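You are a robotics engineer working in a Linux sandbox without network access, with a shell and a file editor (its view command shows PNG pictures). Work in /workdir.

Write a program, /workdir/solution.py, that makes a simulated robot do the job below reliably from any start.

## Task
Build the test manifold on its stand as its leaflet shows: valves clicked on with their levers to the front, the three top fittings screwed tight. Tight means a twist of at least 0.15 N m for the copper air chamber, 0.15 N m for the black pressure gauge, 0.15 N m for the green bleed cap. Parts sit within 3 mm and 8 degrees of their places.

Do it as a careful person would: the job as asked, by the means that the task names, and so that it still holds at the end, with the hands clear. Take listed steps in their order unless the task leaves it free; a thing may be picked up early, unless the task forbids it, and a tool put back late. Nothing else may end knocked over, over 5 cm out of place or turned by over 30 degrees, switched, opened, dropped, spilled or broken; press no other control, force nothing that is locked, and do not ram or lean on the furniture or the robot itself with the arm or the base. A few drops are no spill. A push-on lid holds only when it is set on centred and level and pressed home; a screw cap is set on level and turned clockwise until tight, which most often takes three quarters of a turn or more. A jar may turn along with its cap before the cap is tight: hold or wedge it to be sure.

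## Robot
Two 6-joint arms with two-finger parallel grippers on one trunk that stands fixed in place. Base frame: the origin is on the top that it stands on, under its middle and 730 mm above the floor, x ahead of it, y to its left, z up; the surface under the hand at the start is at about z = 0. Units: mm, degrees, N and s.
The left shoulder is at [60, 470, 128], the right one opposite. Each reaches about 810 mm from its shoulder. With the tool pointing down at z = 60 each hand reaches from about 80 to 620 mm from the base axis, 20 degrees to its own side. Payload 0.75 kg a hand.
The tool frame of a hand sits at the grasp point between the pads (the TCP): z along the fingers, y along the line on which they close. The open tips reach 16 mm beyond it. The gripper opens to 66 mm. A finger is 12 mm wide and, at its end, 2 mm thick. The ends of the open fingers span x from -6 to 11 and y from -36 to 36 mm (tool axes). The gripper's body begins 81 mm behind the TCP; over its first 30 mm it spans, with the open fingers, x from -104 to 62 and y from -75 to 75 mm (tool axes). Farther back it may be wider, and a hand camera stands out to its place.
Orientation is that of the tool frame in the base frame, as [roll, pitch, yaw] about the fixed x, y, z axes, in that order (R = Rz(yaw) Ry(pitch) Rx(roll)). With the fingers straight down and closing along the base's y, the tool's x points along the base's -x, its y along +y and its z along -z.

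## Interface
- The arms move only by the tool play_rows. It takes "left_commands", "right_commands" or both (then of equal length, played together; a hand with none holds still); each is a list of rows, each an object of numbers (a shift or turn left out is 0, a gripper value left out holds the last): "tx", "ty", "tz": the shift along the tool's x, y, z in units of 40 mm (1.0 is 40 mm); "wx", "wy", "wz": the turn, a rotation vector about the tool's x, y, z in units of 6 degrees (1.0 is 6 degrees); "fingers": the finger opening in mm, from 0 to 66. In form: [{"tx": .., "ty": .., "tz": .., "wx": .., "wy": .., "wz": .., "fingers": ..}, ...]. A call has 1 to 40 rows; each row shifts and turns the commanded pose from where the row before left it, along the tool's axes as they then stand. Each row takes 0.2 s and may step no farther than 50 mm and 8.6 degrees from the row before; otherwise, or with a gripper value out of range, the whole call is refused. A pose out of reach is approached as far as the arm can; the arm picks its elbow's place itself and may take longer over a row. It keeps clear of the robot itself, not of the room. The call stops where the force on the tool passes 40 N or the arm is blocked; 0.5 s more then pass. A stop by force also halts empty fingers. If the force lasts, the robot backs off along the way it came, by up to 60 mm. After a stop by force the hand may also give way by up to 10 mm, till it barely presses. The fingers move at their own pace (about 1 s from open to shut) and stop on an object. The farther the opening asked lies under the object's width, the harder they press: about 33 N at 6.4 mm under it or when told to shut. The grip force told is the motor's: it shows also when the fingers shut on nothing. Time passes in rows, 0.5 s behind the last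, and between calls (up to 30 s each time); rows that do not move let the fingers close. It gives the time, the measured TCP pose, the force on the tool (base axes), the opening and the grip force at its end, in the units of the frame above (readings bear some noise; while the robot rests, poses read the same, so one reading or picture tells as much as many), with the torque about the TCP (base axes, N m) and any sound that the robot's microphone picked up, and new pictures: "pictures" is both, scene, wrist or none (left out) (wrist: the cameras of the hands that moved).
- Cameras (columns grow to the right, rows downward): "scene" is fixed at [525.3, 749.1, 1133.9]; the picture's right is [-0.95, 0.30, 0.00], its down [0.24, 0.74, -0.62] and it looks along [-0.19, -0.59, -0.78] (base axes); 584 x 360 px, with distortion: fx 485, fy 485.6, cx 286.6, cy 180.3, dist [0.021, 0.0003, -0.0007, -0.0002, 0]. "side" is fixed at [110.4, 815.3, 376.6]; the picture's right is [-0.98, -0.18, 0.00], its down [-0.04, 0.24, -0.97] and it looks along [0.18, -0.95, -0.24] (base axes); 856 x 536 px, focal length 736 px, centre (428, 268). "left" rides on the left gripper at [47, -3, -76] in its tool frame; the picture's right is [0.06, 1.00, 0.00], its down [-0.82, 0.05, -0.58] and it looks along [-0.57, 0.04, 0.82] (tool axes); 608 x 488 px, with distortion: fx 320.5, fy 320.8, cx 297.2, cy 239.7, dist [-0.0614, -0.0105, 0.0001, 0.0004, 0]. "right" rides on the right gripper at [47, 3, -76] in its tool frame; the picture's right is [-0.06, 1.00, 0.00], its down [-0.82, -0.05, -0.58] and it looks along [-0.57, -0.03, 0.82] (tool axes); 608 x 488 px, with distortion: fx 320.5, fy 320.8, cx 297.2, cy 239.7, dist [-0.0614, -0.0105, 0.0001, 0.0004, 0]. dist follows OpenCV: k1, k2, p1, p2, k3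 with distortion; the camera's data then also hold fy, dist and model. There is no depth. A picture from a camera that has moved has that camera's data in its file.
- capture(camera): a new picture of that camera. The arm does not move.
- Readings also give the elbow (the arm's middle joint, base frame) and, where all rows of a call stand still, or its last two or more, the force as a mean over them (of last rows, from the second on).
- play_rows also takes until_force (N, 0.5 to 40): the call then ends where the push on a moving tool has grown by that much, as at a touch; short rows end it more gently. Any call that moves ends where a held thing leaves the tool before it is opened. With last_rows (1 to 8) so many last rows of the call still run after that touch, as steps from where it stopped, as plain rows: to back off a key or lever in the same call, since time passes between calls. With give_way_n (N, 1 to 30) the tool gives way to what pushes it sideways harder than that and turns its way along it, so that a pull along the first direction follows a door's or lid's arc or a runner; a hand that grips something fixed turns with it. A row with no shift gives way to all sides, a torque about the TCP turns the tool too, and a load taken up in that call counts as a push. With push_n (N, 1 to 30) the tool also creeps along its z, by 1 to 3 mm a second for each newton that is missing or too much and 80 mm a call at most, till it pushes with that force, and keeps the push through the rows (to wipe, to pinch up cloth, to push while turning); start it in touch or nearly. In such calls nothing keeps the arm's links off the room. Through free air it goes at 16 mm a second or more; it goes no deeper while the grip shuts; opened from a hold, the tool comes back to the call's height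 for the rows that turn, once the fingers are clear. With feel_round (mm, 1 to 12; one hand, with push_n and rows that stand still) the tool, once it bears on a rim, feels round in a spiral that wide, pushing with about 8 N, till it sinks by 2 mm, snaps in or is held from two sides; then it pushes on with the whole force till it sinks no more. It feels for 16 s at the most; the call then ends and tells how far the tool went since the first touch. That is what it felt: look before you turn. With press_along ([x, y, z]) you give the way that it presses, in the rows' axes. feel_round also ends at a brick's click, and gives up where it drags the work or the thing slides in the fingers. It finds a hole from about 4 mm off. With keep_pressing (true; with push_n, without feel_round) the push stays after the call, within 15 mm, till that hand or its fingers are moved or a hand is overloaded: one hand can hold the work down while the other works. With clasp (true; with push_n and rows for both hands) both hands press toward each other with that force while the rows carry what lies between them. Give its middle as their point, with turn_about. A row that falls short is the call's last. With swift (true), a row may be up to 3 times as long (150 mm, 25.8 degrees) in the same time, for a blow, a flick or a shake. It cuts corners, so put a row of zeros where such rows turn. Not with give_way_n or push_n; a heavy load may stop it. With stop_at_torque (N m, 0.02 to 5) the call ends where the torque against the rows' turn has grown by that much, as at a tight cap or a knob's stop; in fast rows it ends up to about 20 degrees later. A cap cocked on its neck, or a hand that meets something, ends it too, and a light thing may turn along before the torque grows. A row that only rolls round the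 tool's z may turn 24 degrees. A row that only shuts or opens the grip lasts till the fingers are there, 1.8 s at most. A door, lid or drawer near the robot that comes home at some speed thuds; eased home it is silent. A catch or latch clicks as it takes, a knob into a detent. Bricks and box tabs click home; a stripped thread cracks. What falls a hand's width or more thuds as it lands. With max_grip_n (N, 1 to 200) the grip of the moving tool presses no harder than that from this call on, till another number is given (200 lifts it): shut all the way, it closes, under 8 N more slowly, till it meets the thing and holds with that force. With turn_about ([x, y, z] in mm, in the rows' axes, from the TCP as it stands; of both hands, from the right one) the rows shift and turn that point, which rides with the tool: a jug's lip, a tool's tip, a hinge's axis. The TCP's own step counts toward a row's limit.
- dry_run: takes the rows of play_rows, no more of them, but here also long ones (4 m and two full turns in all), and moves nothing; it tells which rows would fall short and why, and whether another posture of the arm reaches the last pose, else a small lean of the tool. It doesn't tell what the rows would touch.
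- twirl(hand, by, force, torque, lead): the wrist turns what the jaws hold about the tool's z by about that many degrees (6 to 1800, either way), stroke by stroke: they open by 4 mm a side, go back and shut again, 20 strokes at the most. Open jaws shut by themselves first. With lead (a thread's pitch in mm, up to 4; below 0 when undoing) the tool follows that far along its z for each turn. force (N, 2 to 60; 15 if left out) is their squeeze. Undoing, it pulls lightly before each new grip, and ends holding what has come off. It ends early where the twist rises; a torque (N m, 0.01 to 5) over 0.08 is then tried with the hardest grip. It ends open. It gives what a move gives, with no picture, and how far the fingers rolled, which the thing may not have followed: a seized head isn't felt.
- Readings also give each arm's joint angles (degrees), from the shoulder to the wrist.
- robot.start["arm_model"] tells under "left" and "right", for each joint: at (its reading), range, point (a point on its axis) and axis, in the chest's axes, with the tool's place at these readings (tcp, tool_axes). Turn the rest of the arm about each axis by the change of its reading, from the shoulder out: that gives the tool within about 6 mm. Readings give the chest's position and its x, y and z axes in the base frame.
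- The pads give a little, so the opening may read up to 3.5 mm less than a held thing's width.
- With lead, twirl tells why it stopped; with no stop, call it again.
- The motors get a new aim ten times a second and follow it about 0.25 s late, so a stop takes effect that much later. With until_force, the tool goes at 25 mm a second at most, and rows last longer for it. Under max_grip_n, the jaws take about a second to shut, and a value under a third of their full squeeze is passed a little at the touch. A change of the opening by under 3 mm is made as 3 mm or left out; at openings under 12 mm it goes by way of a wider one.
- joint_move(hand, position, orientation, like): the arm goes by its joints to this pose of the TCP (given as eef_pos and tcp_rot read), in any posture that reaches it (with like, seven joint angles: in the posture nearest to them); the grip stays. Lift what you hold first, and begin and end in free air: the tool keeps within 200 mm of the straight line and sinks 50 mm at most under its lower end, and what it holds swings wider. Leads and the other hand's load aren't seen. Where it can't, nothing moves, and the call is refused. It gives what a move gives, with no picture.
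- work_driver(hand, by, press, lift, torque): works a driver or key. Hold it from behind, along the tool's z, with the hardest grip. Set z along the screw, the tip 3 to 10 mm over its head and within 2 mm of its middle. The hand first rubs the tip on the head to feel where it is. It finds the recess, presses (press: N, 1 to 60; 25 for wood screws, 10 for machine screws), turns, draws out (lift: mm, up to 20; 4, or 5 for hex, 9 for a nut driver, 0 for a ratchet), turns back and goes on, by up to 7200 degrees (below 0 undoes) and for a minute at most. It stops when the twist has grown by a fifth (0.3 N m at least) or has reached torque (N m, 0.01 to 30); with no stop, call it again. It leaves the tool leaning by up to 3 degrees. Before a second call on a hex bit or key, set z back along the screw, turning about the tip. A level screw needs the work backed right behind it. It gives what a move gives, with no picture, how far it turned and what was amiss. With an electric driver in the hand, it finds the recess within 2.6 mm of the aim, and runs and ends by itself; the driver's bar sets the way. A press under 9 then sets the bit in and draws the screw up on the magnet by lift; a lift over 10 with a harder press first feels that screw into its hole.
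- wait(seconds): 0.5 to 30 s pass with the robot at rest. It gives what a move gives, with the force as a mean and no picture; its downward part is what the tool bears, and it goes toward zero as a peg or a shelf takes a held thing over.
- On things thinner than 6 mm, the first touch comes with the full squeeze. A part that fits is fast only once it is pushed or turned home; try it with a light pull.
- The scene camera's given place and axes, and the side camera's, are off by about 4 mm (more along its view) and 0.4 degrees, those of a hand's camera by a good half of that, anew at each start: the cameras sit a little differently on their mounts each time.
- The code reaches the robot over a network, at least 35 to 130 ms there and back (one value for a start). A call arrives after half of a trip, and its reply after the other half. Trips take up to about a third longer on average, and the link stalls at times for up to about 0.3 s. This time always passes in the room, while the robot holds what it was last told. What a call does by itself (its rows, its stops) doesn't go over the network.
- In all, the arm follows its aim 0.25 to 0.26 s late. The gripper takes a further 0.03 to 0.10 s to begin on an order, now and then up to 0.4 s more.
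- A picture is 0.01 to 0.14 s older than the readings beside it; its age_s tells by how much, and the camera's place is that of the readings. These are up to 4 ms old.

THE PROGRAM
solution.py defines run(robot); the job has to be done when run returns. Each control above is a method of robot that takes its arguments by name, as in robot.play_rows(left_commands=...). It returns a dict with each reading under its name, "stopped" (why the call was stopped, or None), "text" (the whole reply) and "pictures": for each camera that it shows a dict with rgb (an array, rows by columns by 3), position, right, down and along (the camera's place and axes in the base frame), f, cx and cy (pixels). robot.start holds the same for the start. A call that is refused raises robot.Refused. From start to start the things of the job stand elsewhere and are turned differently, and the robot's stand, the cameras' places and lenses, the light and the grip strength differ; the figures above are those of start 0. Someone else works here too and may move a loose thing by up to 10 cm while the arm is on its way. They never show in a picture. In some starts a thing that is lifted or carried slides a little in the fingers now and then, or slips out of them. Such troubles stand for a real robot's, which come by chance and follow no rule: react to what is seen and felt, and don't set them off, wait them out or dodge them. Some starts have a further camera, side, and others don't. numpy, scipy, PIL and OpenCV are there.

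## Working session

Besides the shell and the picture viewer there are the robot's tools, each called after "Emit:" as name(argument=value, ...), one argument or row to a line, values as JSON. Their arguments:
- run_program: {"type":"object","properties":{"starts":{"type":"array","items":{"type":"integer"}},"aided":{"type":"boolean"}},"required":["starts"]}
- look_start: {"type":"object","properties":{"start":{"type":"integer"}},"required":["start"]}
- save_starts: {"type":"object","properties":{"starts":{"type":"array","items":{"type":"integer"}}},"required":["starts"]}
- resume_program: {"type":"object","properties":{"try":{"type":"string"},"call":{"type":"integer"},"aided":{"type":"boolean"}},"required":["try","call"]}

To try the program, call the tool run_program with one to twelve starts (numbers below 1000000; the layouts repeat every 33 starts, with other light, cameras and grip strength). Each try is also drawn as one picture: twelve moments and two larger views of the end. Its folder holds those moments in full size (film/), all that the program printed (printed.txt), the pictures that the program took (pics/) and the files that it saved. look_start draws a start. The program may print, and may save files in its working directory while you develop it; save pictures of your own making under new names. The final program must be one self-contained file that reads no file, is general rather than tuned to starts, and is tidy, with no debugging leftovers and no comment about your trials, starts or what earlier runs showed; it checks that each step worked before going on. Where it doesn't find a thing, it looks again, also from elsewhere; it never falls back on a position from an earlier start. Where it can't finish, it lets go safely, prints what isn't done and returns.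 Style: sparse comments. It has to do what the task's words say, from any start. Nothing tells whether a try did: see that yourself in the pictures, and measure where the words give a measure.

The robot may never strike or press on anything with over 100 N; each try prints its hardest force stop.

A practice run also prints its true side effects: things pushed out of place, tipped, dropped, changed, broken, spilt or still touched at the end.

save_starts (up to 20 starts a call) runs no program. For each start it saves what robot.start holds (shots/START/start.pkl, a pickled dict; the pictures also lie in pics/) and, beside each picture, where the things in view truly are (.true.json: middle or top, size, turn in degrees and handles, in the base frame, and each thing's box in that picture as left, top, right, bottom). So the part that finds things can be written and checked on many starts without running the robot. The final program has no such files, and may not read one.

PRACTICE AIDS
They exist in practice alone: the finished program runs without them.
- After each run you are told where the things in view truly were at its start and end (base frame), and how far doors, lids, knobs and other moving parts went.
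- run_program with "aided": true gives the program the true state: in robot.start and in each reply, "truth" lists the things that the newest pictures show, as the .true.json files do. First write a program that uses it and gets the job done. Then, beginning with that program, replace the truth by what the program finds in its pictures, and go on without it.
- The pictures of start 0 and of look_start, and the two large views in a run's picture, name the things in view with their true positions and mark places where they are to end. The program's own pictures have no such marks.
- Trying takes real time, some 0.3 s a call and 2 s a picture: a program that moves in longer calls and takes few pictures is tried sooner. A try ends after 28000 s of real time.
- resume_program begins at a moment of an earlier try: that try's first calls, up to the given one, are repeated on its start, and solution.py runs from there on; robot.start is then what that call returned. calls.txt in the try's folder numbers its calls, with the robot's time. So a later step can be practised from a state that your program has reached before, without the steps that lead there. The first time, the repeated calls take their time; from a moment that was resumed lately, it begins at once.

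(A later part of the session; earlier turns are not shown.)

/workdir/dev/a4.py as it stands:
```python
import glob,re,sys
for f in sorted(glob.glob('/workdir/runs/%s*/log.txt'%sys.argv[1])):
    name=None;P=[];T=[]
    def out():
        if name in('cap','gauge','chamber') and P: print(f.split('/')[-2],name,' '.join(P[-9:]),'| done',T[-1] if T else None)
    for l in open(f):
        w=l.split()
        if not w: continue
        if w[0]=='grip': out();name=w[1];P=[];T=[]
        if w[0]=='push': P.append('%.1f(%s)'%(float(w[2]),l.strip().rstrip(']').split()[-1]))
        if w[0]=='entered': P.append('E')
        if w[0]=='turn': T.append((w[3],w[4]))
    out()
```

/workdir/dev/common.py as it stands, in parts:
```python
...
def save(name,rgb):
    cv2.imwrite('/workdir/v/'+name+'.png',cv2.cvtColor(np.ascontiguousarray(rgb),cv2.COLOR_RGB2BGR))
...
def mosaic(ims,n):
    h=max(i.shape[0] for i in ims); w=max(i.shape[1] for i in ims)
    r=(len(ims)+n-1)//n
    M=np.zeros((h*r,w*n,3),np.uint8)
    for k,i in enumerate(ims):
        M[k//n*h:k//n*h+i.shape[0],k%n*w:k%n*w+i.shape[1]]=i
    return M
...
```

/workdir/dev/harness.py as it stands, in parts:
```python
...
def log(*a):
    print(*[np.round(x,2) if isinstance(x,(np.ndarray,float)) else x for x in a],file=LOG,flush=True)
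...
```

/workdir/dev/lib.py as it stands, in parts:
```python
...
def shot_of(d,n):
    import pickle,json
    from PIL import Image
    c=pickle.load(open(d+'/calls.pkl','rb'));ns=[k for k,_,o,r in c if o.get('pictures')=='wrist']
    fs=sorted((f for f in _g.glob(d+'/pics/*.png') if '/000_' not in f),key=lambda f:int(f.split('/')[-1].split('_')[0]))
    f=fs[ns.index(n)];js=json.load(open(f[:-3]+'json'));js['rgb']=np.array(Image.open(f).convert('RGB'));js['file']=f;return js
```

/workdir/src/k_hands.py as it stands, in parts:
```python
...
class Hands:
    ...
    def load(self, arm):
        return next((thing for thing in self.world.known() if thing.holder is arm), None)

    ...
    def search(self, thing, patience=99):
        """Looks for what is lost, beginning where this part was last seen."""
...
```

Emit:
run_program(
  starts=[5,11,15,16,17,18,20,21,25,29,30,32],
  aided=true,
)

```text
start 5: the program ran to its end; ended at 2756 s after 1360 calls; force stops 0; side effects: none; picture: runs/032_start5/film.png
truly, at the start (base frame, mm): copper pipe middle [458.0, 95.0, 62.0], turned -89.0 degrees; copper pipe middle [402.0, 94.0, 62.0], turned -89.0 degrees; copper pipe middle [346.0, 93.0, 62.0], turned -89.0 degrees; foam pipe sleeve middle [100.0, -5.0, 27.0], turned 68.0 degrees; foam pipe sleeve middle [302.0, -34.0, 25.0], turned -3.0 degrees; brass header middle [158.0, -183.0, 32.0], turned 90.0 degrees; red shut-off valve middle [368.0, 11.0, 47.0], turned -89.0 degrees; yellow shut-off valve middle [269.0, 22.0, 26.0], turned 165.0 degrees; blue shut-off valve middle [424.0, 38.0, 26.0], turned 122.0 degrees; copper air chamber middle [369.0, -540.0, 13.0], turned 37.0 degrees; black pressure gauge middle [488.0, -510.0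, 19.0], turned 40.0 degrees; green bleed cap middle [347.0, -558.0, 14.0], turned -170.0 degrees; pipe peg board middle [344.0, 53.0, 15.0], turned -89.0 degrees; fittings peg board middle [315.0, -421.0, 11.0], turned -82.0 degrees; blue touch-up pot middle [305.0, 275.0, 24.0], turned -90.0 degrees; owners label middle [420.0, 285.0, 75.0], turned -90.0 degrees
truly, at the end (base frame, mm): copper pipe middle [310.0, -270.0, 130.0], turned 34.0 degrees; copper pipe middle [310.0, -190.0, 130.0], turned -102.0 degrees; copper pipe middle [310.0, -110.0, 130.0], turned -78.0 degrees; foam pipe sleeve middle [310.0, -270.0, 127.0], turned -22.0 degrees; foam pipe sleeve middle [310.0, -110.0, 127.0], turned 103.0 degrees; brass header middle [311.0, -190.0, 192.0], turned 90.0 degrees; red shut-off valve middle [304.0, -110.0, 65.0], turned -91.0 degrees; yellow shut-off valve middle [304.0, -190.0, 65.0], turned -91.0 degrees; blue shut-off valve middle [304.0, -270.0, 65.0], turned -89.0 degrees; copper air chamber middle [369.0, -540.0, 13.0], turned 37.0 degrees; black pressure gauge middle [488.0, -510.0, 19.0], turned 40.0 degrees; green bleed cap middle [310.0, -270.0, 226.0], turned -5.0 degrees; yellow knob box middle [210.0, 365.0, 18.0], turned -87.0 degrees; green touch-up pot middle [305.0, 365.0, 24.0], turned -90.0 degrees; red key box middle [210.0, 275.0, 15.0], turned -87.0 degrees; blue touch-up pot middle [305.0, 275.0, 24.0], turned -90.0 degrees
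Stopped: the cap is not fast

start 11: the program ran to its end; ended at 2936 s after 1522 calls; force stops 0; side effects: none; picture: runs/032_start11/film.png
truly, at the start (base frame, mm): copper pipe middle [429.0, 186.0, 62.0], turned -90.0 degrees; copper pipe middle [373.0, 186.0, 62.0], turned -90.0 degrees; copper pipe middle [317.0, 186.0, 62.0], turned -90.0 degrees; foam pipe sleeve middle [319.0, 266.0, 16.0], turned 5.0 degrees; foam pipe sleeve middle [101.0, -84.0, 27.0], turned -178.0 degrees; brass header middle [424.0, -115.0, 32.0], turned 94.0 degrees; red shut-off valve middle [306.0, 91.0, 26.0], turned -37.0 degrees; yellow shut-off valve middle [213.0, 104.0, 47.0], turned -90.0 degrees; blue shut-off valve middle [413.0, 104.0, 47.0], turned -90.0 degrees; copper air chamber middle [318.0, -248.0, 14.0], turned 134.0 degrees; black pressure gauge middle [131.0, -309.0, 19.0], turned 32.0 degrees; green bleed cap middle [387.0, -302.0, 26.0], turned 97.0 degrees; pipe peg board middle [314.0, 146.0, 15.0], turned -90.0 degrees; fittings peg board middle [325.0, -364.0, 11.0], turned -86.0 degrees; owners label middle [420.0, 385.0, 75.0], turned -90.0 degrees; blue touch-up pot middle [305.0, 375.0, 24.0], turned -90.0 degrees
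truly, at the end (base frame, mm): copper pipe middle [310.0, -170.0, 130.0], turned 52.0 degrees; copper pipe middle [310.0, -90.0, 130.0], turned -104.0 degrees; copper pipe middle [310.0, -10.0, 130.0], turned -123.0 degrees; foam pipe sleeve middle [310.0, -170.0, 127.0], turned -166.0 degrees; foam pipe sleeve middle [310.0, -10.0, 127.0], turned 165.0 degrees; brass header middle [310.0, -90.0, 192.0], turned 90.0 degrees; red shut-off valve middle [304.0, -10.0, 65.0], turned -91.0 degrees; yellow shut-off valve middle [304.0, -90.0, 65.0], turned -92.0 degrees; blue shut-off valve middle [303.0, -170.0, 65.0], turned -90.0 degrees; copper air chamber middle [318.0, -248.0, 14.0], turned 134.0 degrees; black pressure gauge middle [131.0, -309.0, 19.0], turned 32.0 degrees; green bleed cap middle [310.0, -169.0, 226.0], turned -95.0 degrees; blue touch-up pot middle [305.0, 375.0, 24.0], turned -90.0 degrees; red key box middle [210.0, 375.0, 15.0], turned -87.0 degrees; owners label middle [420.0, 385.0, 75.0], turned -90.0 degrees; fittings peg board middle [325.0, -364.0, 11.0], turned -86.0 degrees
Stopped: the cap is not fast

start 15: the program ran to its end; ended at 3364 s after 1680 calls; force stops 0; side effects: none; picture: runs/032_start15/film.png
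truly, at the start (base frame, mm): copper pipe middle [365.0, 204.0, 62.0], turned -90.0 degrees; copper pipe middle [309.0, 204.0, 62.0], turned -90.0 degrees; copper pipe middle [253.0, 204.0, 62.0], turned -90.0 degrees; foam pipe sleeve middle [314.0, -46.0, 39.0], turned -43.0 degrees; foam pipe sleeve middle [106.0, -151.0, 27.0], turned 77.0 degrees; brass header middle [504.0, -399.0, 32.0], turned -158.0 degrees; red shut-off valve middle [237.0, 131.0, 26.0], turned 153.0 degrees; yellow shut-off valve middle [121.0, 130.0, 26.0], turned -42.0 degrees; blue shut-off valve middle [332.0, 148.0, 26.0], turned 107.0 degrees; copper air chamber middle [185.0, -305.0, 25.0], turned 63.0 degrees; black pressure gauge middle [193.0, -214.0, 19.0], turned -80.0 degrees; green bleed cap middle [182.0, -426.0, 14.0], turned 113.0 degrees; pipe peg board middle [250.0, 164.0, 15.0], turned -90.0 degrees; fittings peg board middle [320.0, -325.0, 11.0], turned -90.0 degrees; leaflet middle [566.0, 25.0, 133.0], turned -98.0 degrees; owners label middle [420.0, 385.0, 75.0], turned -90.0 degrees
truly, at the end (base frame, mm): copper pipe middle [310.0, -170.0, 130.0], turned 54.0 degrees; copper pipe middle [310.0, -10.0, 130.0], turned -33.0 degrees; copper pipe middle [310.0, -90.0, 130.0], turned -106.0 degrees; foam pipe sleeve middle [310.0, -170.0, 127.0], turned -63.0 degrees; foam pipe sleeve middle [310.0, -10.0, 127.0], turned 68.0 degrees; brass header middle [310.0, -90.0, 192.0], turned 90.0 degrees; red shut-off valve middle [304.0, -10.0, 65.0], turned -91.0 degrees; yellow shut-off valve middle [304.0, -90.0, 65.0], turned -92.0 degrees; blue shut-off valve middle [303.0, -170.0, 65.0], turned -91.0 degrees; copper air chamber middle [185.0, -305.0,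 25.0], turned 65.0 degrees; black pressure gauge middle [193.0, -214.0, 19.0], turned -80.0 degrees; green bleed cap middle [310.0, -170.0, 226.0], turned 87.0 degrees; red key box middle [210.0, 375.0, 15.0], turned -87.0 degrees; blue touch-up pot middle [305.0, 375.0, 24.0], turned -90.0 degrees; owners label middle [420.0, 385.0, 75.0], turned -90.0 degrees; yellow knob box middle [210.0, 465.0, 18.0], turned -87.0 degrees
Stopped: the cap is not fast

start 16: the program ran to its end; ended at 2811 s after 1408 calls; force stops 0; side effects: none; picture: runs/032_start16/film.png
truly, at the start (base frame, mm): copper pipe middle [513.0, 189.0, 62.0], turned -101.0 degrees; copper pipe middle [458.0, 199.0, 62.0], turned -101.0 degrees; copper pipe middle [403.0, 210.0, 62.0], turned -101.0 degrees; foam pipe sleeve middle [173.0, -68.0, 27.0], turned 168.0 degrees; foam pipe sleeve middle [172.0, -6.0, 27.0], turned 97.0 degrees; brass header middle [161.0, -264.0, 32.0], turned 109.0 degrees; red shut-off valve middle [342.0, 110.0, 25.0], turned -103.0 degrees; yellow shut-off valve middle [285.0, 148.0, 47.0], turned -101.0 degrees; blue shut-off valve middle [529.0, 107.0, 22.0], turned -17.0 degrees; copper air chamber middle [487.0, -195.0, 14.0], turned 176.0 degrees; black pressure gauge middle [328.0, -121.0, 31.0], turned -178.0 degrees; green bleed cap middle [219.0, -443.0, 14.0], turned 156.0 degrees; pipe peg board middle [393.0, 171.0, 15.0], turned -101.0 degrees; fittings peg board middle [370.0, -325.0, 11.0], turned -90.0 degrees; blue touch-up pot middle [355.0, 375.0, 24.0], turned -90.0 degrees; owners label middle [470.0, 385.0, 75.0], turned -90.0 degrees
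truly, at the end (base frame, mm): copper pipe middle [360.0, -170.0, 130.0], turned 49.0 degrees; copper pipe middle [360.0, -90.0, 130.0], turned -125.0 degrees; copper pipe middle [360.0, -10.0, 130.0], turned -123.0 degrees; foam pipe sleeve middle [360.0, -170.0, 127.0], turned 128.0 degrees; foam pipe sleeve middle [360.0, -10.0, 127.0], turned 104.0 degrees; brass header middle [360.0, -90.0, 192.0], turned 90.0 degrees; red shut-off valve middle [353.0, -10.0, 65.0], turned -90.0 degrees; yellow shut-off valve middle [354.0, -90.0, 65.0], turned -89.0 degrees; blue shut-off valve middle [354.0, -170.0, 65.0], turned -91.0 degrees; copper air chamber middle [487.0, -195.0, 14.0], turned 176.0 degrees; black pressure gauge middle [393.0, -487.0, 19.0], turned 122.0 degrees; green bleed cap middle [360.0, -170.0, 226.0], turned -8.0 degrees; red key box middle [260.0, 375.0, 15.0], turned -87.0 degrees; blue touch-up pot middle [355.0, 375.0, 24.0], turned -90.0 degrees; yellow knob box middle [260.0, 465.0, 18.0], turned -87.0 degrees; green touch-up pot middle [355.0, 465.0, 24.0], turned -90.0 degrees
Stopped: the cap is not fast

start 17: the program ran to its end; ended at 1349 s after 717 calls; force stops 2, the hardest at 58 N; side effects: none; picture: runs/032_start17/film.png
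truly, at the start (base frame, mm): copper pipe middle [338.0, 212.0, 62.0], turned -68.0 degrees; copper pipe middle [286.0, 192.0, 62.0], turned -68.0 degrees; copper pipe middle [234.0, 171.0, 62.0], turned -68.0 degrees; foam pipe sleeve middle [48.0, 192.0, 16.0], turned 45.0 degrees; foam pipe sleeve middle [407.0, 94.0, 27.0], turned 117.0 degrees; brass header middle [197.0, -169.0, 32.0], turned 2.0 degrees; red shut-off valve middle [217.0, 70.0, 26.0], turned -5.0 degrees; yellow shut-off valve middle [118.0, 35.0, 23.0], turned -123.0 degrees; blue shut-off valve middle [386.0, 144.0, 27.0], turned -162.0 degrees; copper air chamber middle [237.0, -446.0, 14.0], turned -153.0 degrees; black pressure gauge middle [437.0, -97.0, 19.0], turned 16.0 degrees; green bleed cap middle [422.0, -356.0, 26.0], turned -178.0 degrees; pipe peg board middle [246.0, 133.0, 15.0], turned -68.0 degrees; fittings peg board middle [375.0, -320.0, 11.0], turned -92.0 degrees; blue touch-up pot middle [355.0, 375.0, 24.0], turned -90.0 degrees; owners label middle [470.0, 385.0, 75.0], turned -90.0 degrees
truly, at the end (base frame, mm): copper pipe middle [254.0, -95.0, 8.0], turned 13.0 degrees; copper pipe middle [362.0, -91.0, 130.0], turned -75.0 degrees; copper pipe middle [360.0, -10.0, 130.0], turned -72.0 degrees; foam pipe sleeve middle [437.0, -155.0, 16.0], turned 94.0 degrees; foam pipe sleeve middle [359.0, -9.0, 127.0], turned 74.0 degrees; brass header middle [197.0, -169.0, 32.0], turned 2.0 degrees; red shut-off valve middle [353.0, -10.0, 65.0], turned -90.0 degrees; yellow shut-off valve middle [354.0, -90.0, 65.0], turned -91.0 degrees; blue shut-off valve middle [354.0, -170.0, 65.0], turned -91.0 degrees; copper air chamber middle [237.0, -446.0, 14.0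], turned -153.0 degrees; black pressure gauge middle [151.0, -292.0, 19.0], turned 51.0 degrees; green bleed cap middle [422.0, -356.0, 26.0], turned -178.0 degrees; red key box middle [260.0, 375.0, 15.0], turned -87.0 degrees; blue touch-up pot middle [355.0, 375.0, 24.0], turned -90.0 degrees; yellow knob box middle [260.0, 465.0, 18.0], turned -87.0 degrees; green touch-up pot middle [355.0, 465.0, 24.0], turned -90.0 degrees
Stopped: the sleeve 2 is not seen in the hand

start 18: the program ran to its end; ended at 1686 s after 837 calls; force stops 0; side effects: none; picture: runs/032_start18/film.png
truly, at the start (base frame, mm): copper pipe middle [423.0, 151.0, 62.0], turned -101.0 degrees; copper pipe middle [368.0, 161.0, 62.0], turned -101.0 degrees; copper pipe middle [313.0, 171.0, 62.0], turned -101.0 degrees; foam pipe sleeve middle [183.0, -82.0, 27.0], turned 142.0 degrees; foam pipe sleeve middle [214.0, -130.0, 16.0], turned 82.0 degrees; brass header middle [352.0, -321.0, 44.0], turned -101.0 degrees; red shut-off valve middle [296.0, 90.0, 26.0], turned -71.0 degrees; yellow shut-off valve middle [143.0, 131.0, 17.0], turned 171.0 degrees; blue shut-off valve middle [447.0, 53.0, 21.0], turned -29.0 degrees; copper air chamber middle [440.0, -238.0, 14.0], turned 70.0 degrees; black pressure gauge middle [444.0, -396.0, 31.0], turned -109.0 degrees; green bleed cap middle [462.0, -149.0, 14.0], turned -157.0 degrees; pipe peg board middle [303.0, 133.0, 15.0], turned -101.0 degrees; owners label middle [420.0, 335.0, 75.0], turned -90.0 degrees; blue touch-up pot middle [305.0, 325.0, 24.0], turned -90.0 degrees; label feeder middle [446.0, 335.0, 38.0], turned -90.0 degrees
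truly, at the end (base frame, mm): copper pipe middle [310.0, -220.0, 130.0], turned 34.0 degrees; copper pipe middle [310.0, -140.0, 130.0], turned -6.0 degrees; copper pipe middle [310.0, -60.0, 130.0], turned -124.0 degrees; foam pipe sleeve middle [310.0, -60.0, 127.0], turned 108.0 degrees; foam pipe sleeve middle [310.0, -220.0, 127.0], turned 20.0 degrees; brass header middle [310.0, -140.0, 192.0], turned -90.0 degrees; red shut-off valve middle [304.0, -60.0, 65.0], turned -90.0 degrees; yellow shut-off valve middle [304.0, -140.0, 65.0], turned -90.0 degrees; blue shut-off valve middle [304.0, -220.0, 65.0], turned -91.0 degrees; copper air chamber middle [310.0, -60.0, 251.0], turned -116.0 degrees; black pressure gauge middle [310.0, -140.0, 231.0], turned -41.0 degrees; green bleed cap middle [310.0, -220.0, 226.0], turned -139.0 degrees; red key box middle [210.0, 325.0, 15.0], turned -87.0 degrees; blue touch-up pot middle [305.0, 325.0, 24.0], turned -90.0 degrees; yellow knob box middle [210.0, 415.0, 18.0], turned -87.0 degrees; green touch-up pot middle [305.0, 415.0, 24.0], turned -90.0 degrees

start 20: the program ran to its end; ended at 2834 s after 1473 calls; force stops 0; side effects: none; picture: runs/032_start20/film.png
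truly, at the start (base frame, mm): copper pipe middle [481.0, 196.0, 62.0], turned -89.0 degrees; copper pipe middle [425.0, 195.0, 62.0], turned -89.0 degrees; copper pipe middle [369.0, 194.0, 62.0], turned -89.0 degrees; foam pipe sleeve middle [173.0, 104.0, 27.0], turned 127.0 degrees; foam pipe sleeve middle [302.0, -37.0, 27.0], turned -89.0 degrees; brass header middle [472.0, -460.0, 32.0], turned -9.0 degrees; red shut-off valve middle [449.0, 107.0, 26.0], turned -40.0 degrees; yellow shut-off valve middle [330.0, 106.0, 26.0], turned -68.0 degrees; blue shut-off valve middle [527.0, 123.0, 20.0], turned 0.0 degrees; copper air chamber middle [172.0, -224.0, 14.0], turned -135.0 degrees; black pressure gauge middle [165.0, -132.0, 19.0], turned -24.0 degrees; green bleed cap middle [411.0, -275.0, 26.0], turned 37.0 degrees; pipe peg board middle [367.0, 154.0, 15.0], turned -89.0 degrees; owners label middle [470.0, 385.0, 75.0], turned -90.0 degrees; blue touch-up pot middle [355.0, 375.0, 24.0], turned -90.0 degrees; red key box middle [260.0, 375.0, 15.0], turned -87.0 degrees
truly, at the end (base frame, mm): copper pipe middle [360.0, -170.0, 130.0], turned 33.0 degrees; copper pipe middle [360.0, -90.0, 130.0], turned -103.0 degrees; copper pipe middle [360.0, -10.0, 130.0], turned -122.0 degrees; foam pipe sleeve middle [360.0, -170.0, 127.0], turned 79.0 degrees; foam pipe sleeve middle [360.0, -10.0, 127.0], turned 17.0 degrees; brass header middle [361.0, -90.0, 192.0], turned 90.0 degrees; red shut-off valve middle [354.0, -10.0, 65.0], turned -89.0 degrees; yellow shut-off valve middle [354.0, -90.0, 65.0], turned -91.0 degrees; blue shut-off valve middle [354.0, -170.0, 65.0], turned -90.0 degrees; copper air chamber middle [172.0, -224.0, 14.0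], turned -135.0 degrees; black pressure gauge middle [165.0, -132.0, 19.0], turned -24.0 degrees; green bleed cap middle [360.0, -171.0, 226.0], turned 74.0 degrees; red key box middle [260.0, 375.0, 15.0], turned -87.0 degrees; blue touch-up pot middle [355.0, 375.0, 24.0], turned -90.0 degrees; yellow knob box middle [260.0, 465.0, 18.0], turned -87.0 degrees; green touch-up pot middle [355.0, 465.0, 24.0], turned -90.0 degrees
Stopped: the cap is not fast

start 21: the program ran to its end; ended at 1903 s after 931 calls; force stops 0; side effects: none; picture: runs/032_start21/film.png
truly, at the start (base frame, mm): copper pipe middle [440.0, 168.0, 62.0], turned -106.0 degrees; copper pipe middle [386.0, 183.0, 62.0], turned -106.0 degrees; copper pipe middle [332.0, 199.0, 62.0], turned -106.0 degrees; foam pipe sleeve middle [577.0, 160.0, 27.0], turned 65.0 degrees; foam pipe sleeve middle [160.0, -109.0, 27.0], turned -162.0 degrees; brass header middle [300.0, -449.0, 39.0], turned 105.0 degrees; red shut-off valve middle [282.0, 131.0, 26.0], turned -144.0 degrees; yellow shut-off valve middle [148.0, 168.0, 19.0], turned -132.0 degrees; blue shut-off valve middle [458.0, 87.0, 22.0], turned -34.0 degrees; copper air chamber middle [273.0, -229.0, 14.0], turned 71.0 degrees; black pressure gauge middle [432.0, -98.0, 25.0], turned -94.0 degrees; green bleed cap middle [470.0, -182.0, 14.0], turned 56.0 degrees; pipe peg board middle [318.0, 161.0, 15.0], turned -106.0 degrees; owners label middle [470.0, 385.0, 75.0], turned -90.0 degrees; blue touch-up pot middle [355.0, 375.0, 24.0], turned -90.0 degrees; red key box middle [260.0, 375.0, 15.0], turned -87.0 degrees
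truly, at the end (base frame, mm): copper pipe middle [360.0, -10.0, 130.0], turned -125.0 degrees; copper pipe middle [360.0, -170.0, 130.0], turned -56.0 degrees; copper pipe middle [360.0, -90.0, 130.0], turned -128.0 degrees; foam pipe sleeve middle [360.0, -170.0, 127.0], turned 48.0 degrees; foam pipe sleeve middle [360.0, -10.0, 127.0], turned 168.0 degrees; brass header middle [360.0, -90.0, 192.0], turned -90.0 degrees; red shut-off valve middle [354.0, -10.0, 65.0], turned -90.0 degrees; yellow shut-off valve middle [354.0, -90.0, 65.0], turned -91.0 degrees; blue shut-off valve middle [353.0, -170.0, 65.0], turned -91.0 degrees; copper air chamber middle [360.0, -10.0, 251.0], turned 97.0 degrees; black pressure gauge middle [360.0, -90.0, 231.0], turned -15.0 degrees; green bleed cap middle [360.0, -170.0, 226.0], turned 97.0 degrees; red key box middle [260.0, 375.0, 15.0], turned -87.0 degrees; blue touch-up pot middle [355.0, 375.0, 24.0], turned -90.0 degrees; yellow knob box middle [260.0, 465.0, 18.0], turned -87.0 degrees; fittings peg board middle [305.0, -329.0, 11.0], turned -98.0 degrees

start 25: the program ran to its end; ended at 2924 s after 1512 calls; force stops 0; side effects: none; picture: runs/032_start25/film.png
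truly, at the start (base frame, mm): copper pipe middle [507.0, 214.0, 62.0], turned -89.0 degrees; copper pipe middle [451.0, 214.0, 62.0], turned -89.0 degrees; copper pipe middle [395.0, 213.0, 62.0], turned -89.0 degrees; foam pipe sleeve middle [188.0, -31.0, 27.0], turned 87.0 degrees; foam pipe sleeve middle [192.0, 228.0, 27.0], turned -30.0 degrees; brass header middle [272.0, -203.0, 22.0], turned 113.0 degrees; red shut-off valve middle [417.0, 131.0, 47.0], turned -89.0 degrees; yellow shut-off valve middle [269.0, 126.0, 27.0], turned 4.0 degrees; blue shut-off valve middle [492.0, 132.0, 47.0], turned -89.0 degrees; copper air chamber middle [231.0, -321.0, 25.0], turned 72.0 degrees; black pressure gauge middle [366.0, -424.0, 19.0], turned 128.0 degrees; green bleed cap middle [221.0, -93.0, 14.0], turned -98.0 degrees; pipe peg board middle [393.0, 173.0, 15.0], turned -89.0 degrees; fittings peg board middle [363.0, -314.0, 11.0], turned -88.0 degrees; blue touch-up pot middle [355.0, 375.0, 24.0], turned -90.0 degrees; owners label middle [470.0, 385.0, 75.0], turned -90.0 degrees
truly, at the end (base frame, mm): copper pipe middle [360.0, -170.0, 130.0], turned 56.0 degrees; copper pipe middle [360.0, -90.0, 130.0], turned -124.0 degrees; copper pipe middle [360.0, -10.0, 130.0], turned -101.0 degrees; foam pipe sleeve middle [360.0, -10.0, 127.0], turned 78.0 degrees; foam pipe sleeve middle [360.0, -170.0, 127.0], turned -70.0 degrees; brass header middle [361.0, -90.0, 192.0], turned 90.0 degrees; red shut-off valve middle [354.0, -10.0, 65.0], turned -91.0 degrees; yellow shut-off valve middle [354.0, -90.0, 65.0], turned -91.0 degrees; blue shut-off valve middle [354.0, -170.0, 65.0], turned -90.0 degrees; copper air chamber middle [231.0, -321.0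, 25.0], turned 75.0 degrees; black pressure gauge middle [366.0, -424.0, 19.0], turned 128.0 degrees; green bleed cap middle [361.0, -171.0, 226.0], turned 176.0 degrees; red key box middle [260.0, 375.0, 15.0], turned -87.0 degrees; blue touch-up pot middle [355.0, 375.0, 24.0], turned -90.0 degrees; yellow knob box middle [260.0, 465.0, 18.0], turned -87.0 degrees; green touch-up pot middle [355.0, 465.0, 24.0], turned -90.0 degrees
Stopped: the cap is not fast

start 29: the program ran to its end; ended at 2748 s after 1385 calls; force stops 0; side effects: none; picture: runs/032_start29/film.png
truly, at the start (base frame, mm): copper pipe middle [516.0, 154.0, 62.0], turned -97.0 degrees; copper pipe middle [460.0, 161.0, 62.0], turned -97.0 degrees; copper pipe middle [405.0, 169.0, 62.0], turned -97.0 degrees; foam pipe sleeve middle [180.0, 153.0, 27.0], turned 42.0 degrees; foam pipe sleeve middle [450.0, 22.0, 27.0], turned 83.0 degrees; brass header middle [190.0, -311.0, 39.0], turned 116.0 degrees; red shut-off valve middle [367.0, 69.0, 26.0], turned -44.0 degrees; yellow shut-off valve middle [258.0, 72.0, 22.0], turned -82.0 degrees; blue shut-off valve middle [459.0, 80.0, 26.0], turned 146.0 degrees; copper air chamber middle [509.0, -149.0, 14.0], turned -75.0 degrees; black pressure gauge middle [271.0, -24.0, 19.0], turned -19.0 degrees; green bleed cap middle [391.0, -289.0, 26.0], turned -150.0 degrees; pipe peg board middle [397.0, 129.0, 15.0], turned -97.0 degrees; blue touch-up pot middle [355.0, 375.0, 24.0], turned -90.0 degrees; owners label middle [470.0, 385.0, 75.0], turned -90.0 degrees; red key box middle [260.0, 375.0, 15.0], turned -87.0 degrees
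truly, at the end (base frame, mm): copper pipe middle [360.0, -170.0, 130.0], turned 34.0 degrees; copper pipe middle [360.0, -90.0, 130.0], turned -126.0 degrees; copper pipe middle [360.0, -10.0, 130.0], turned -125.0 degrees; foam pipe sleeve middle [360.0, -170.0, 127.0], turned -40.0 degrees; foam pipe sleeve middle [360.0, -10.0, 127.0], turned 43.0 degrees; brass header middle [360.0, -90.0, 192.0], turned 90.0 degrees; red shut-off valve middle [354.0, -10.0, 65.0], turned -91.0 degrees; yellow shut-off valve middle [354.0, -90.0, 65.0], turned -92.0 degrees; blue shut-off valve middle [354.0, -170.0, 65.0], turned -90.0 degrees; copper air chamber middle [509.0, -149.0, 14.0], turned -75.0 degrees; black pressure gauge middle [271.0, -24.0, 19.0], turned -19.0 degrees; green bleed cap middle [48.0, 303.0, 15.0], turned 116.0 degrees; red key box middle [260.0, 375.0, 15.0], turned -87.0 degrees; blue touch-up pot middle [355.0, 375.0, 24.0], turned -90.0 degrees; yellow knob box middle [260.0, 465.0, 18.0], turned -87.0 degrees; green touch-up pot middle [355.0, 465.0, 24.0], turned -90.0 degrees
Stopped: the cap is not on its nipple

start 30: the program ran to its end; ended at 1652 s after 771 calls; force stops 0; side effects: none; picture: runs/032_start30/film.png
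truly, at the start (base frame, mm): copper pipe middle [432.0, 154.0, 62.0], turned -78.0 degrees; copper pipe middle [378.0, 142.0, 62.0], turned -78.0 degrees; copper pipe middle [323.0, 131.0, 62.0], turned -78.0 degrees; foam pipe sleeve middle [329.0, -57.0, 29.0], turned 34.0 degrees; foam pipe sleeve middle [241.0, 107.0, 39.0], turned -14.0 degrees; brass header middle [323.0, -179.0, 44.0], turned -140.0 degrees; red shut-off valve middle [374.0, 27.0, 26.0], turned 17.0 degrees; yellow shut-off valve middle [210.0, 14.0, 26.0], turned 172.0 degrees; blue shut-off valve middle [481.0, 48.0, 22.0], turned -64.0 degrees; copper air chamber middle [262.0, -290.0, 14.0], turned 124.0 degrees; black pressure gauge middle [452.0, -468.0, 31.0], turned -52.0 degrees; green bleed cap middle [164.0, -383.0, 14.0], turned 129.0 degrees; pipe peg board middle [328.0, 91.0, 15.0], turned -78.0 degrees; blue touch-up pot middle [355.0, 275.0, 24.0], turned -90.0 degrees; owners label middle [470.0, 285.0, 75.0], turned -90.0 degrees; red key box middle [260.0, 275.0, 15.0], turned -87.0 degrees
truly, at the end (base frame, mm): copper pipe middle [360.0, -270.0, 130.0], turned 11.0 degrees; copper pipe middle [360.0, -190.0, 130.0], turned -86.0 degrees; copper pipe middle [360.0, -110.0, 130.0], turned -102.0 degrees; foam pipe sleeve middle [361.0, -110.0, 127.0], turned -3.0 degrees; foam pipe sleeve middle [360.0, -269.0, 127.0], turned -117.0 degrees; brass header middle [360.0, -190.0, 192.0], turned -90.0 degrees; red shut-off valve middle [354.0, -110.0, 65.0], turned -91.0 degrees; yellow shut-off valve middle [354.0, -190.0, 65.0], turned -91.0 degrees; blue shut-off valve middle [354.0, -270.0, 65.0], turned -91.0 degrees; copper air chamber middle [360.0, -110.0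, 251.0], turned 174.0 degrees; black pressure gauge middle [360.0, -190.0, 231.0], turned -40.0 degrees; green bleed cap middle [360.0, -270.0, 226.0], turned -125.0 degrees; yellow knob box middle [260.0, 365.0, 18.0], turned -87.0 degrees; red key box middle [260.0, 275.0, 15.0], turned -87.0 degrees; green touch-up pot middle [355.0, 365.0, 24.0], turned -90.0 degrees; blue touch-up pot middle [355.0, 275.0, 24.0], turned -90.0 degrees

start 32: the program ran to its end; ended at 3192 s after 1552 calls; force stops 0; side effects: none; picture: runs/032_start32/film.png
truly, at the start (base frame, mm): copper pipe middle [390.0, 219.0, 62.0], turned -80.0 degrees; copper pipe middle [335.0, 209.0, 62.0], turned -80.0 degrees; copper pipe middle [280.0, 199.0, 62.0], turned -80.0 degrees; foam pipe sleeve middle [210.0, 23.0, 27.0], turned 101.0 degrees; foam pipe sleeve middle [182.0, -64.0, 27.0], turned -57.0 degrees; brass header middle [397.0, -63.0, 44.0], turned 81.0 degrees; red shut-off valve middle [315.0, 122.0, 47.0], turned -80.0 degrees; yellow shut-off valve middle [207.0, 112.0, 47.0], turned -30.0 degrees; blue shut-off valve middle [388.0, 135.0, 47.0], turned -80.0 degrees; copper air chamber middle [482.0, -448.0, 14.0], turned 104.0 degrees; black pressure gauge middle [252.0, -412.0, 19.0], turned 163.0 degrees; green bleed cap middle [242.0, -225.0, 14.0], turned -148.0 degrees; pipe peg board middle [284.0, 159.0, 15.0], turned -80.0 degrees; blue touch-up pot middle [355.0, 375.0, 24.0], turned -90.0 degrees; owners label middle [470.0, 385.0, 75.0], turned -90.0 degrees; fittings peg board middle [370.0, -325.0, 11.0], turned -90.0 degrees
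truly, at the end (base frame, mm): copper pipe middle [360.0, -170.0, 130.0], turned 34.0 degrees; copper pipe middle [360.0, -90.0, 130.0], turned -101.0 degrees; copper pipe middle [360.0, -10.0, 130.0], turned -97.0 degrees; foam pipe sleeve middle [360.0, -10.0, 127.0], turned 27.0 degrees; foam pipe sleeve middle [360.0, -170.0, 127.0], turned -72.0 degrees; brass header middle [361.0, -90.0, 192.0], turned 90.0 degrees; red shut-off valve middle [354.0, -10.0, 65.0], turned -89.0 degrees; yellow shut-off valve middle [354.0, -90.0, 65.0], turned -89.0 degrees; blue shut-off valve middle [354.0, -170.0, 65.0], turned -90.0 degrees; copper air chamber middle [482.0, -448.0, 14.0], turned 104.0 degrees; black pressure gauge middle [252.0, -412.0, 19.0], turned 163.0 degrees; green bleed cap middle [361.0, -171.0, 226.0], turned 32.0 degrees; red key box middle [260.0, 375.0, 15.0], turned -87.0 degrees; blue touch-up pot middle [355.0, 375.0, 24.0], turned -90.0 degrees; yellow knob box middle [260.0, 465.0, 18.0], turned -87.0 degrees; green touch-up pot middle [355.0, 465.0, 24.0], turned -90.0 degrees
Stopped: the cap is not fast
```

```bash
cd /workdir; ls runs/032_start18/film | head -20; ls start0/pics; ls v | head -50; for s in 5 11 15 16 18 20 21 25 29 30 32; do echo $s $(grep -E "grip header" -A3 runs/032_start$s/log.txt | grep -E "photo" | awk '{print $2}' | tr '\n' ' '); done; python dev/a4.py 032 | cut -c1-170 | awk '!s[$1 $2]++'
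```

```text
00_0s.png
01_40s.png
02_118s.png
03_184s.png
04_289s.png
05_403s.png
06_614s.png
07_840s.png
08_1036s.png
09_1219s.png
10_1511s.png
11_1686s.png
000_left.json
000_left.png
000_right.json
000_right.png
000_scene.json
000_scene.png
000_side.json
000_side.png
a.png
b.png
m.png
m0.png
m1.png
m2.png
5 67
11 83
15 79 83 84 96
16 67
18 89
20 76
21 90
25 67 71 72
29 79
30 2 82
32 2 84
032_start11 cap 13.3(-0.43) 9.7(1.22) 6.4(1.06) -0.8(T) -1.1(T) -1.2(T) E -1.3(T) -1.5(T) | done ('1830.0', '-0.05')
032_start15 cap 11.3(1.03) 7.1(1.18) 3.6(1.3) -0.5(2.04) -0.5(T) -0.5(T) E -1.4(T) -1.4(T) | done ('1530.0', '0.03')
032_start16 gauge 12.2(0.16) 0.6(0.36) 0.4(T) 0.4(T) | done None
032_start16 cap 11.7(1.16) 8.4(1.22) 4.6(1.14) -0.5(1.02) -0.4(T) -0.5(T) E -1.0(T) -0.8(T) | done ('1615.0', '0.0')
032_start17 gauge 12.7(0.52) 0.2(2.02) 0.1(T) 0.1(T) | done None
032_start18 cap 11.9(1.18) 8.8(1.32) 6.5(1.29) 4.5(T) 4.4(T) 4.3(T) E 3.9(T) 3.7(T) | done ('1085.79', '0.24')
032_start18 gauge 14.2(0.77) 11.8(0.48) 8.9(0.56) 5.5(1.08) 5.2(T) 5.2(T) E 5.4(T) 5.4(T) | done ('1087.64', '0.24')
032_start18 chamber 14.8(0.6) 13.9(1.2) 10.3(1.31) 8.0(1.96) 7.9(T) 7.9(T) E 7.5(T) 7.4(T) | done ('1069.49', '0.25')
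032_start20 cap 5.9(1.49) 2.1(1.19) 0.0(1.44) -0.9(2.41) -0.9(T) -0.9(T) E -1.0(T) -1.1(T) | done ('1540.0', '-0.06')
032_start21 cap 12.6(1.36) 9.9(1.5) 7.2(1.31) 2.8(T) 2.7(T) 2.7(T) E 3.0(T) 3.0(T) | done ('1074.69', '0.23')
032_start21 gauge 10.2(0.02) 4.9(T) 5.0(T) 5.0(T) | done None
032_start21 chamber 16.3(0.23) 3.9(0.08) 3.2(T) 3.2(T) | done None
032_start25 cap 7.2(1.3) 1.9(1.56) 0.8(1.51) -0.3(T) -0.3(T) -0.4(T) E -1.0(T) -1.1(T) | done ('1550.0', '-0.02')
032_start29 cap 9.2(T) 6.8(1.45) 3.4(1.67) -0.6(1.17) -0.8(T) -0.8(T) E -1.0(T) -0.9(T) | done ('1840.0', '-0.03')
032_start30 cap 12.4(1.28) 9.2(1.01) 6.2(1.25) 4.4(T) 4.4(T) 4.3(T) E 4.2(T) 3.7(T) | done ('1082.05', '0.33')
032_start30 gauge 13.6(0.26) 12.1(-0.19) 8.5(0.51) 6.0(1.96) 5.7(T) 5.7(T) E 6.0(T) 5.9(T) | done ('1087.4', '0.26')
032_start30 chamber 14.3(-1.44) 13.8(0.69) 12.8(1.38) 7.8(0.51) 7.5(T) 7.5(T) E 7.3(T) 7.2(T) | done ('1097.43', '0.25')
032_start32 cap 9.1(1.44) 5.9(1.62) 2.1(1.74) -0.3(1.99) -0.3(T) -0.3(T) E -0.6(T) -0.6(T) | done ('1810.0', '0.01')
032_start5 cap 8.3(1.38) 5.9(0.69) 2.1(1.41) -0.0(1.47) -1.0(T) -1.1(T) E -1.4(T) -1.4(T) | done ('1515.0', '-0.04')
```

```bash
cd /workdir/dev; grep -h "review call" ../runs/032_start18/log.txt | sed -n 3,5p | cut -c1-40;  grep -h "review call" ../runs/032_start20/log.txt | sed -n 3,5p | cut -c1-40; cat > a5.py <<'E'
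from lib import *
import re
ims=[]
for s in (18,30,20,16):
    d='/workdir/runs/032_start%d'%s;c=pickle.load(open(d+'/calls.pkl','rb'))
    n=[int(re.search(r'call (\d+)',l).group(1)) for l in open(d+'/log.txt') if 'review call' in l][2]
    ns=[k for k,_,o,r in c if o.get('pictures')=='wrist' and k<=n][-3:]
    for k in ns[:2]: ims.append(shot_of(d,k)['rgb'][:400])
save('m',mosaic(ims,3))
E
python a5.py
```

```text
  photo 93 review call 609 red 0.91/103/
  photo 94 review call 609 red 0.89/82/0
  photo 95 review call 609 red 0.91/69/1
  photo 80 review call 506 red 0.93/104/
  photo 81 review call 506 red 0.90/81/0
  photo 82 review call 506 red 0.91/84/0
```

View /workdir/v/m.png

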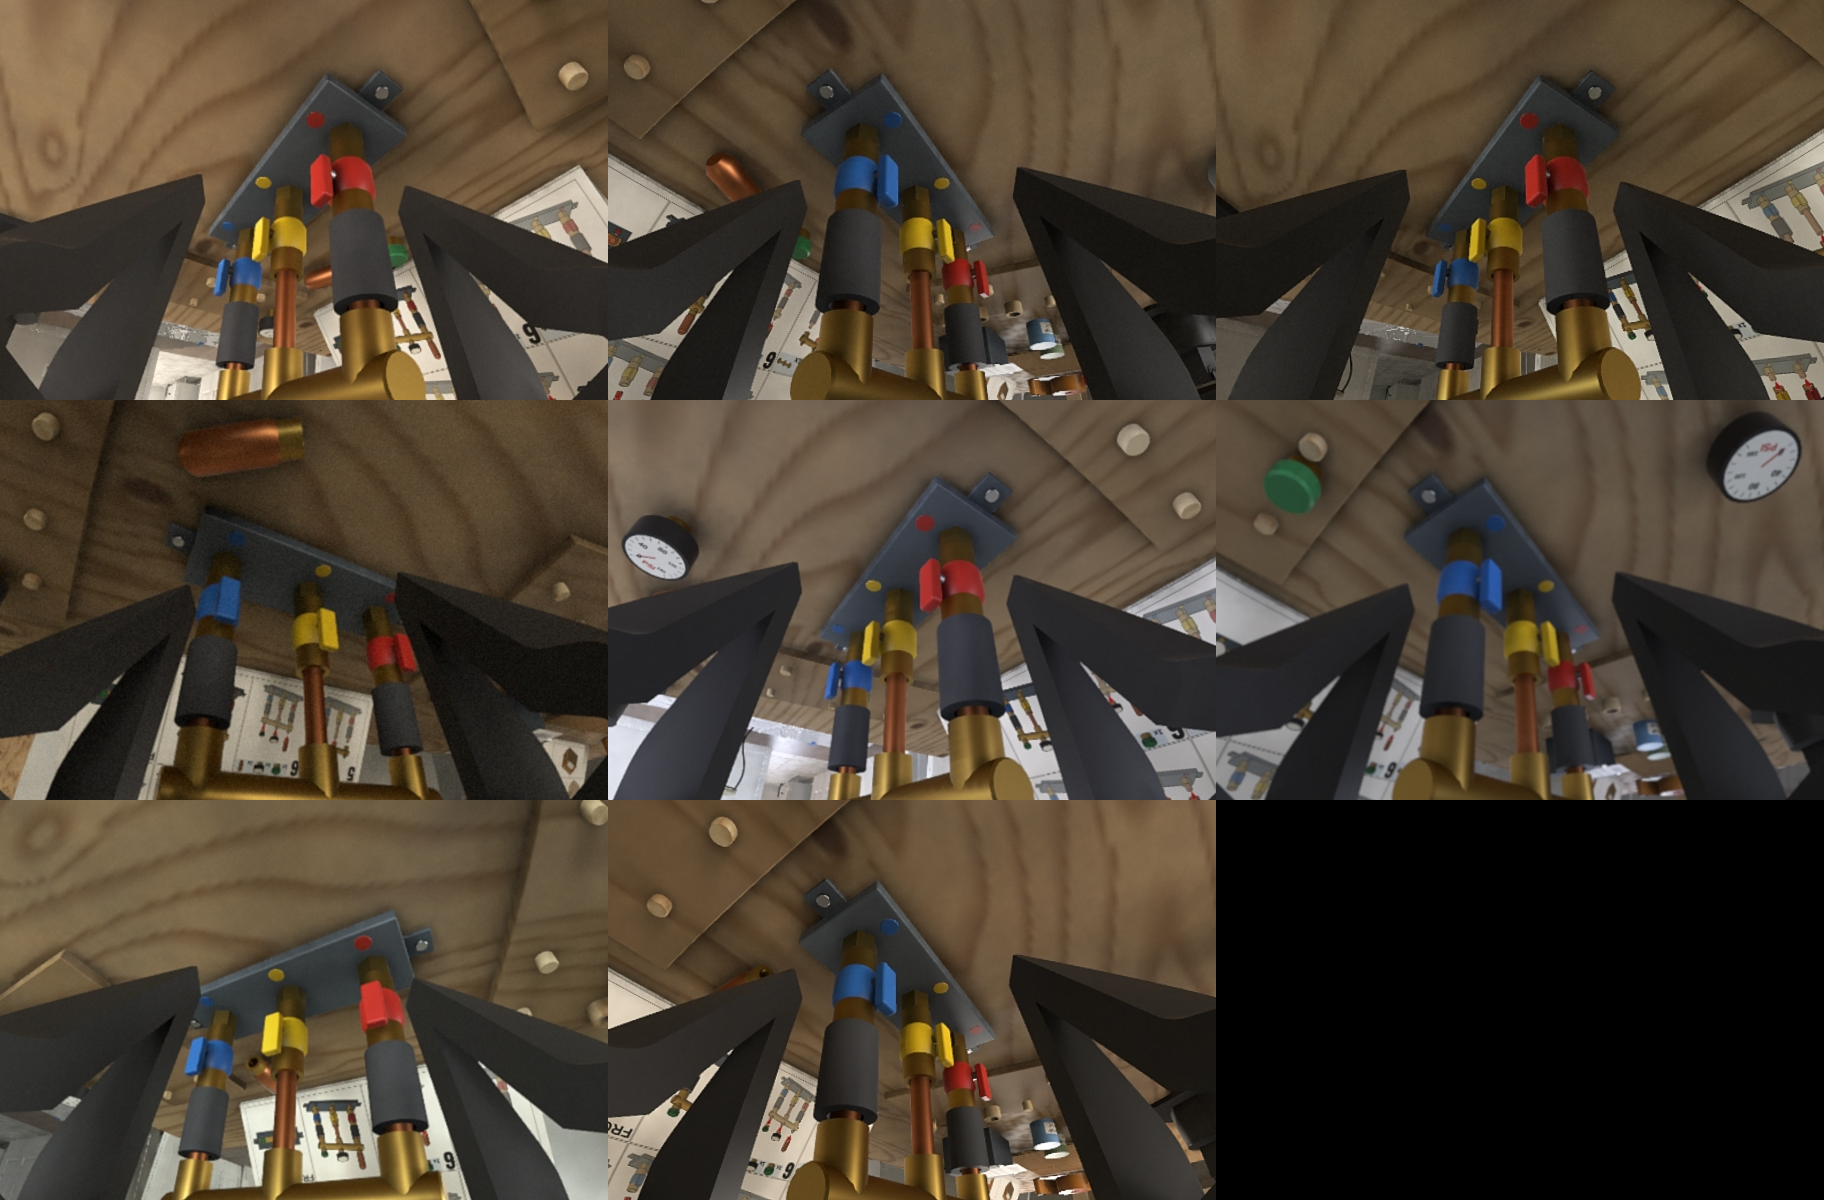

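```bash
cd /workdir/dev; cat > a5.py <<'E'
from lib import *
import re
ims=[]
for s in (18,30,21,20,16,25):
    d='/workdir/runs/032_start%d'%s;c=pickle.load(open(d+'/calls.pkl','rb'))
    n=[int(re.search(r'call (\d+)',l).group(1)) for l in open(d+'/log.txt') if 'review call' in l][2]
    ns=[k for k,_,o,r in c if o.get('pictures')=='wrist' and k<=n][-3:]
    im=shot_of(d,ns[2])['rgb'];ims.append(np.clip(im*1.3,0,255).astype(np.uint8))
save('m',mosaic(ims,3))
E
python a5.py
```

```text
(no output)
```

View /workdir/v/m.png

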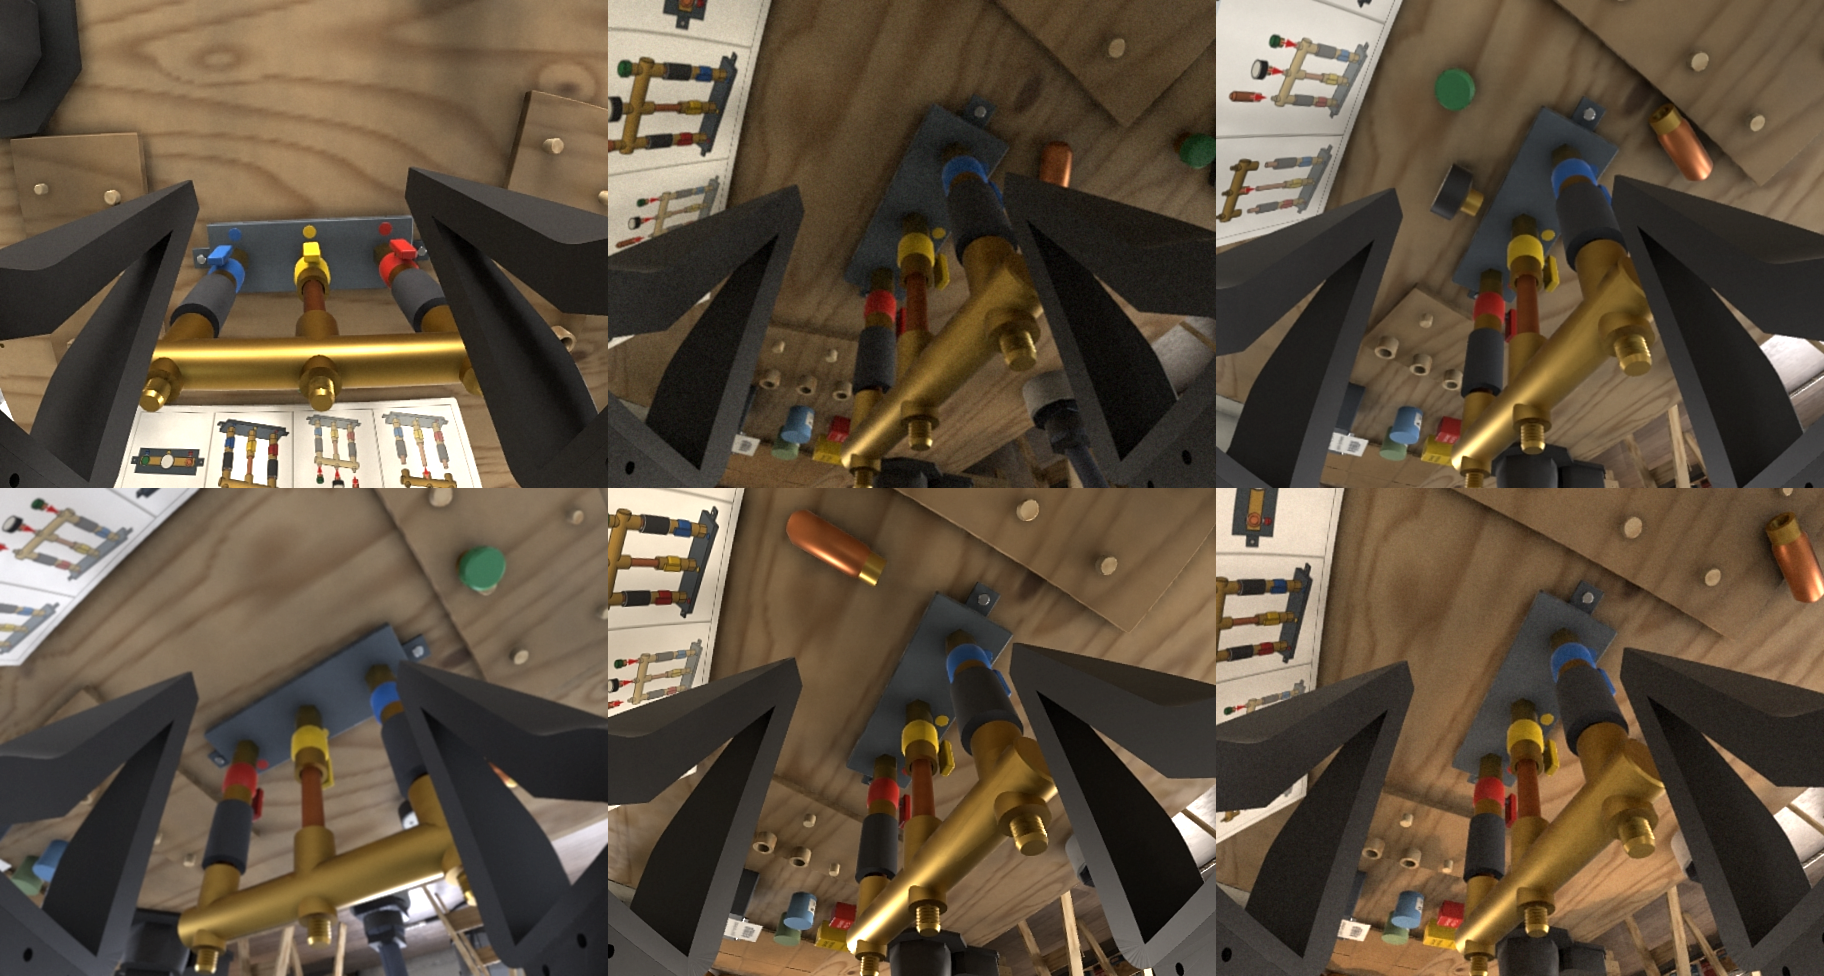

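```bash
cd /workdir/dev; cat > a5.py <<'E'
from lib import *
import re
ims=[]
for s,(u,v) in ((30,(405,320)),(21,(410,325)),(16,(418,320)),(25,(415,320))):
    d='/workdir/runs/032_start%d'%s;c=pickle.load(open(d+'/calls.pkl','rb'))
    n=[int(re.search(r'call (\d+)',l).group(1)) for l in open(d+'/log.txt') if 'review call' in l][2]
    ns=[k for k,_,o,r in c if o.get('pictures')=='wrist' and k<=n][-3:]
    im=shot_of(d,ns[2])['rgb'];ims.append(cv2.resize(np.clip(im[v-75:v+65,u-50:u+50]*1.5,0,255).astype(np.uint8),None,fx=4,fy=4,interpolation=cv2.INTER_CUBIC))
save('m',mosaic(ims,4))
E
python a5.py; for s in 0 1 2 3 6 7 8 9 13 4; do python - <<E
import json,glob
d=json.load(open('/workdir/shots/$s/pics/000_scene.true.json'))
print($s,[(x['centre'],x['yaw'],x['tilt']) for x in d['things'] if 'header' in x['name']])
E
done
```

```text
0 [([332.0, -225.0, 44.0], 87.0, 0)]
1 [([215.0, -199.0, 38.0], -78.0, 4)]
2 [([349.0, -214.0, 44.0], 178.0, 0)]
3 [([267.0, -568.0, 32.0], -54.0, 0)]
6 [([384.0, -212.0, 38.0], -143.0, 6)]
7 [([318.0, -235.0, 44.0], -157.0, 0)]
8 [([201.0, -197.0, 32.0], -176.0, 0)]
9 [([453.0, -177.0, 32.0], -96.0, 0)]
13 [([204.0, -287.0, 39.0], 179.0, 5)]
4 [([408.0, -454.0, 44.0], -178.0, 0)]
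```

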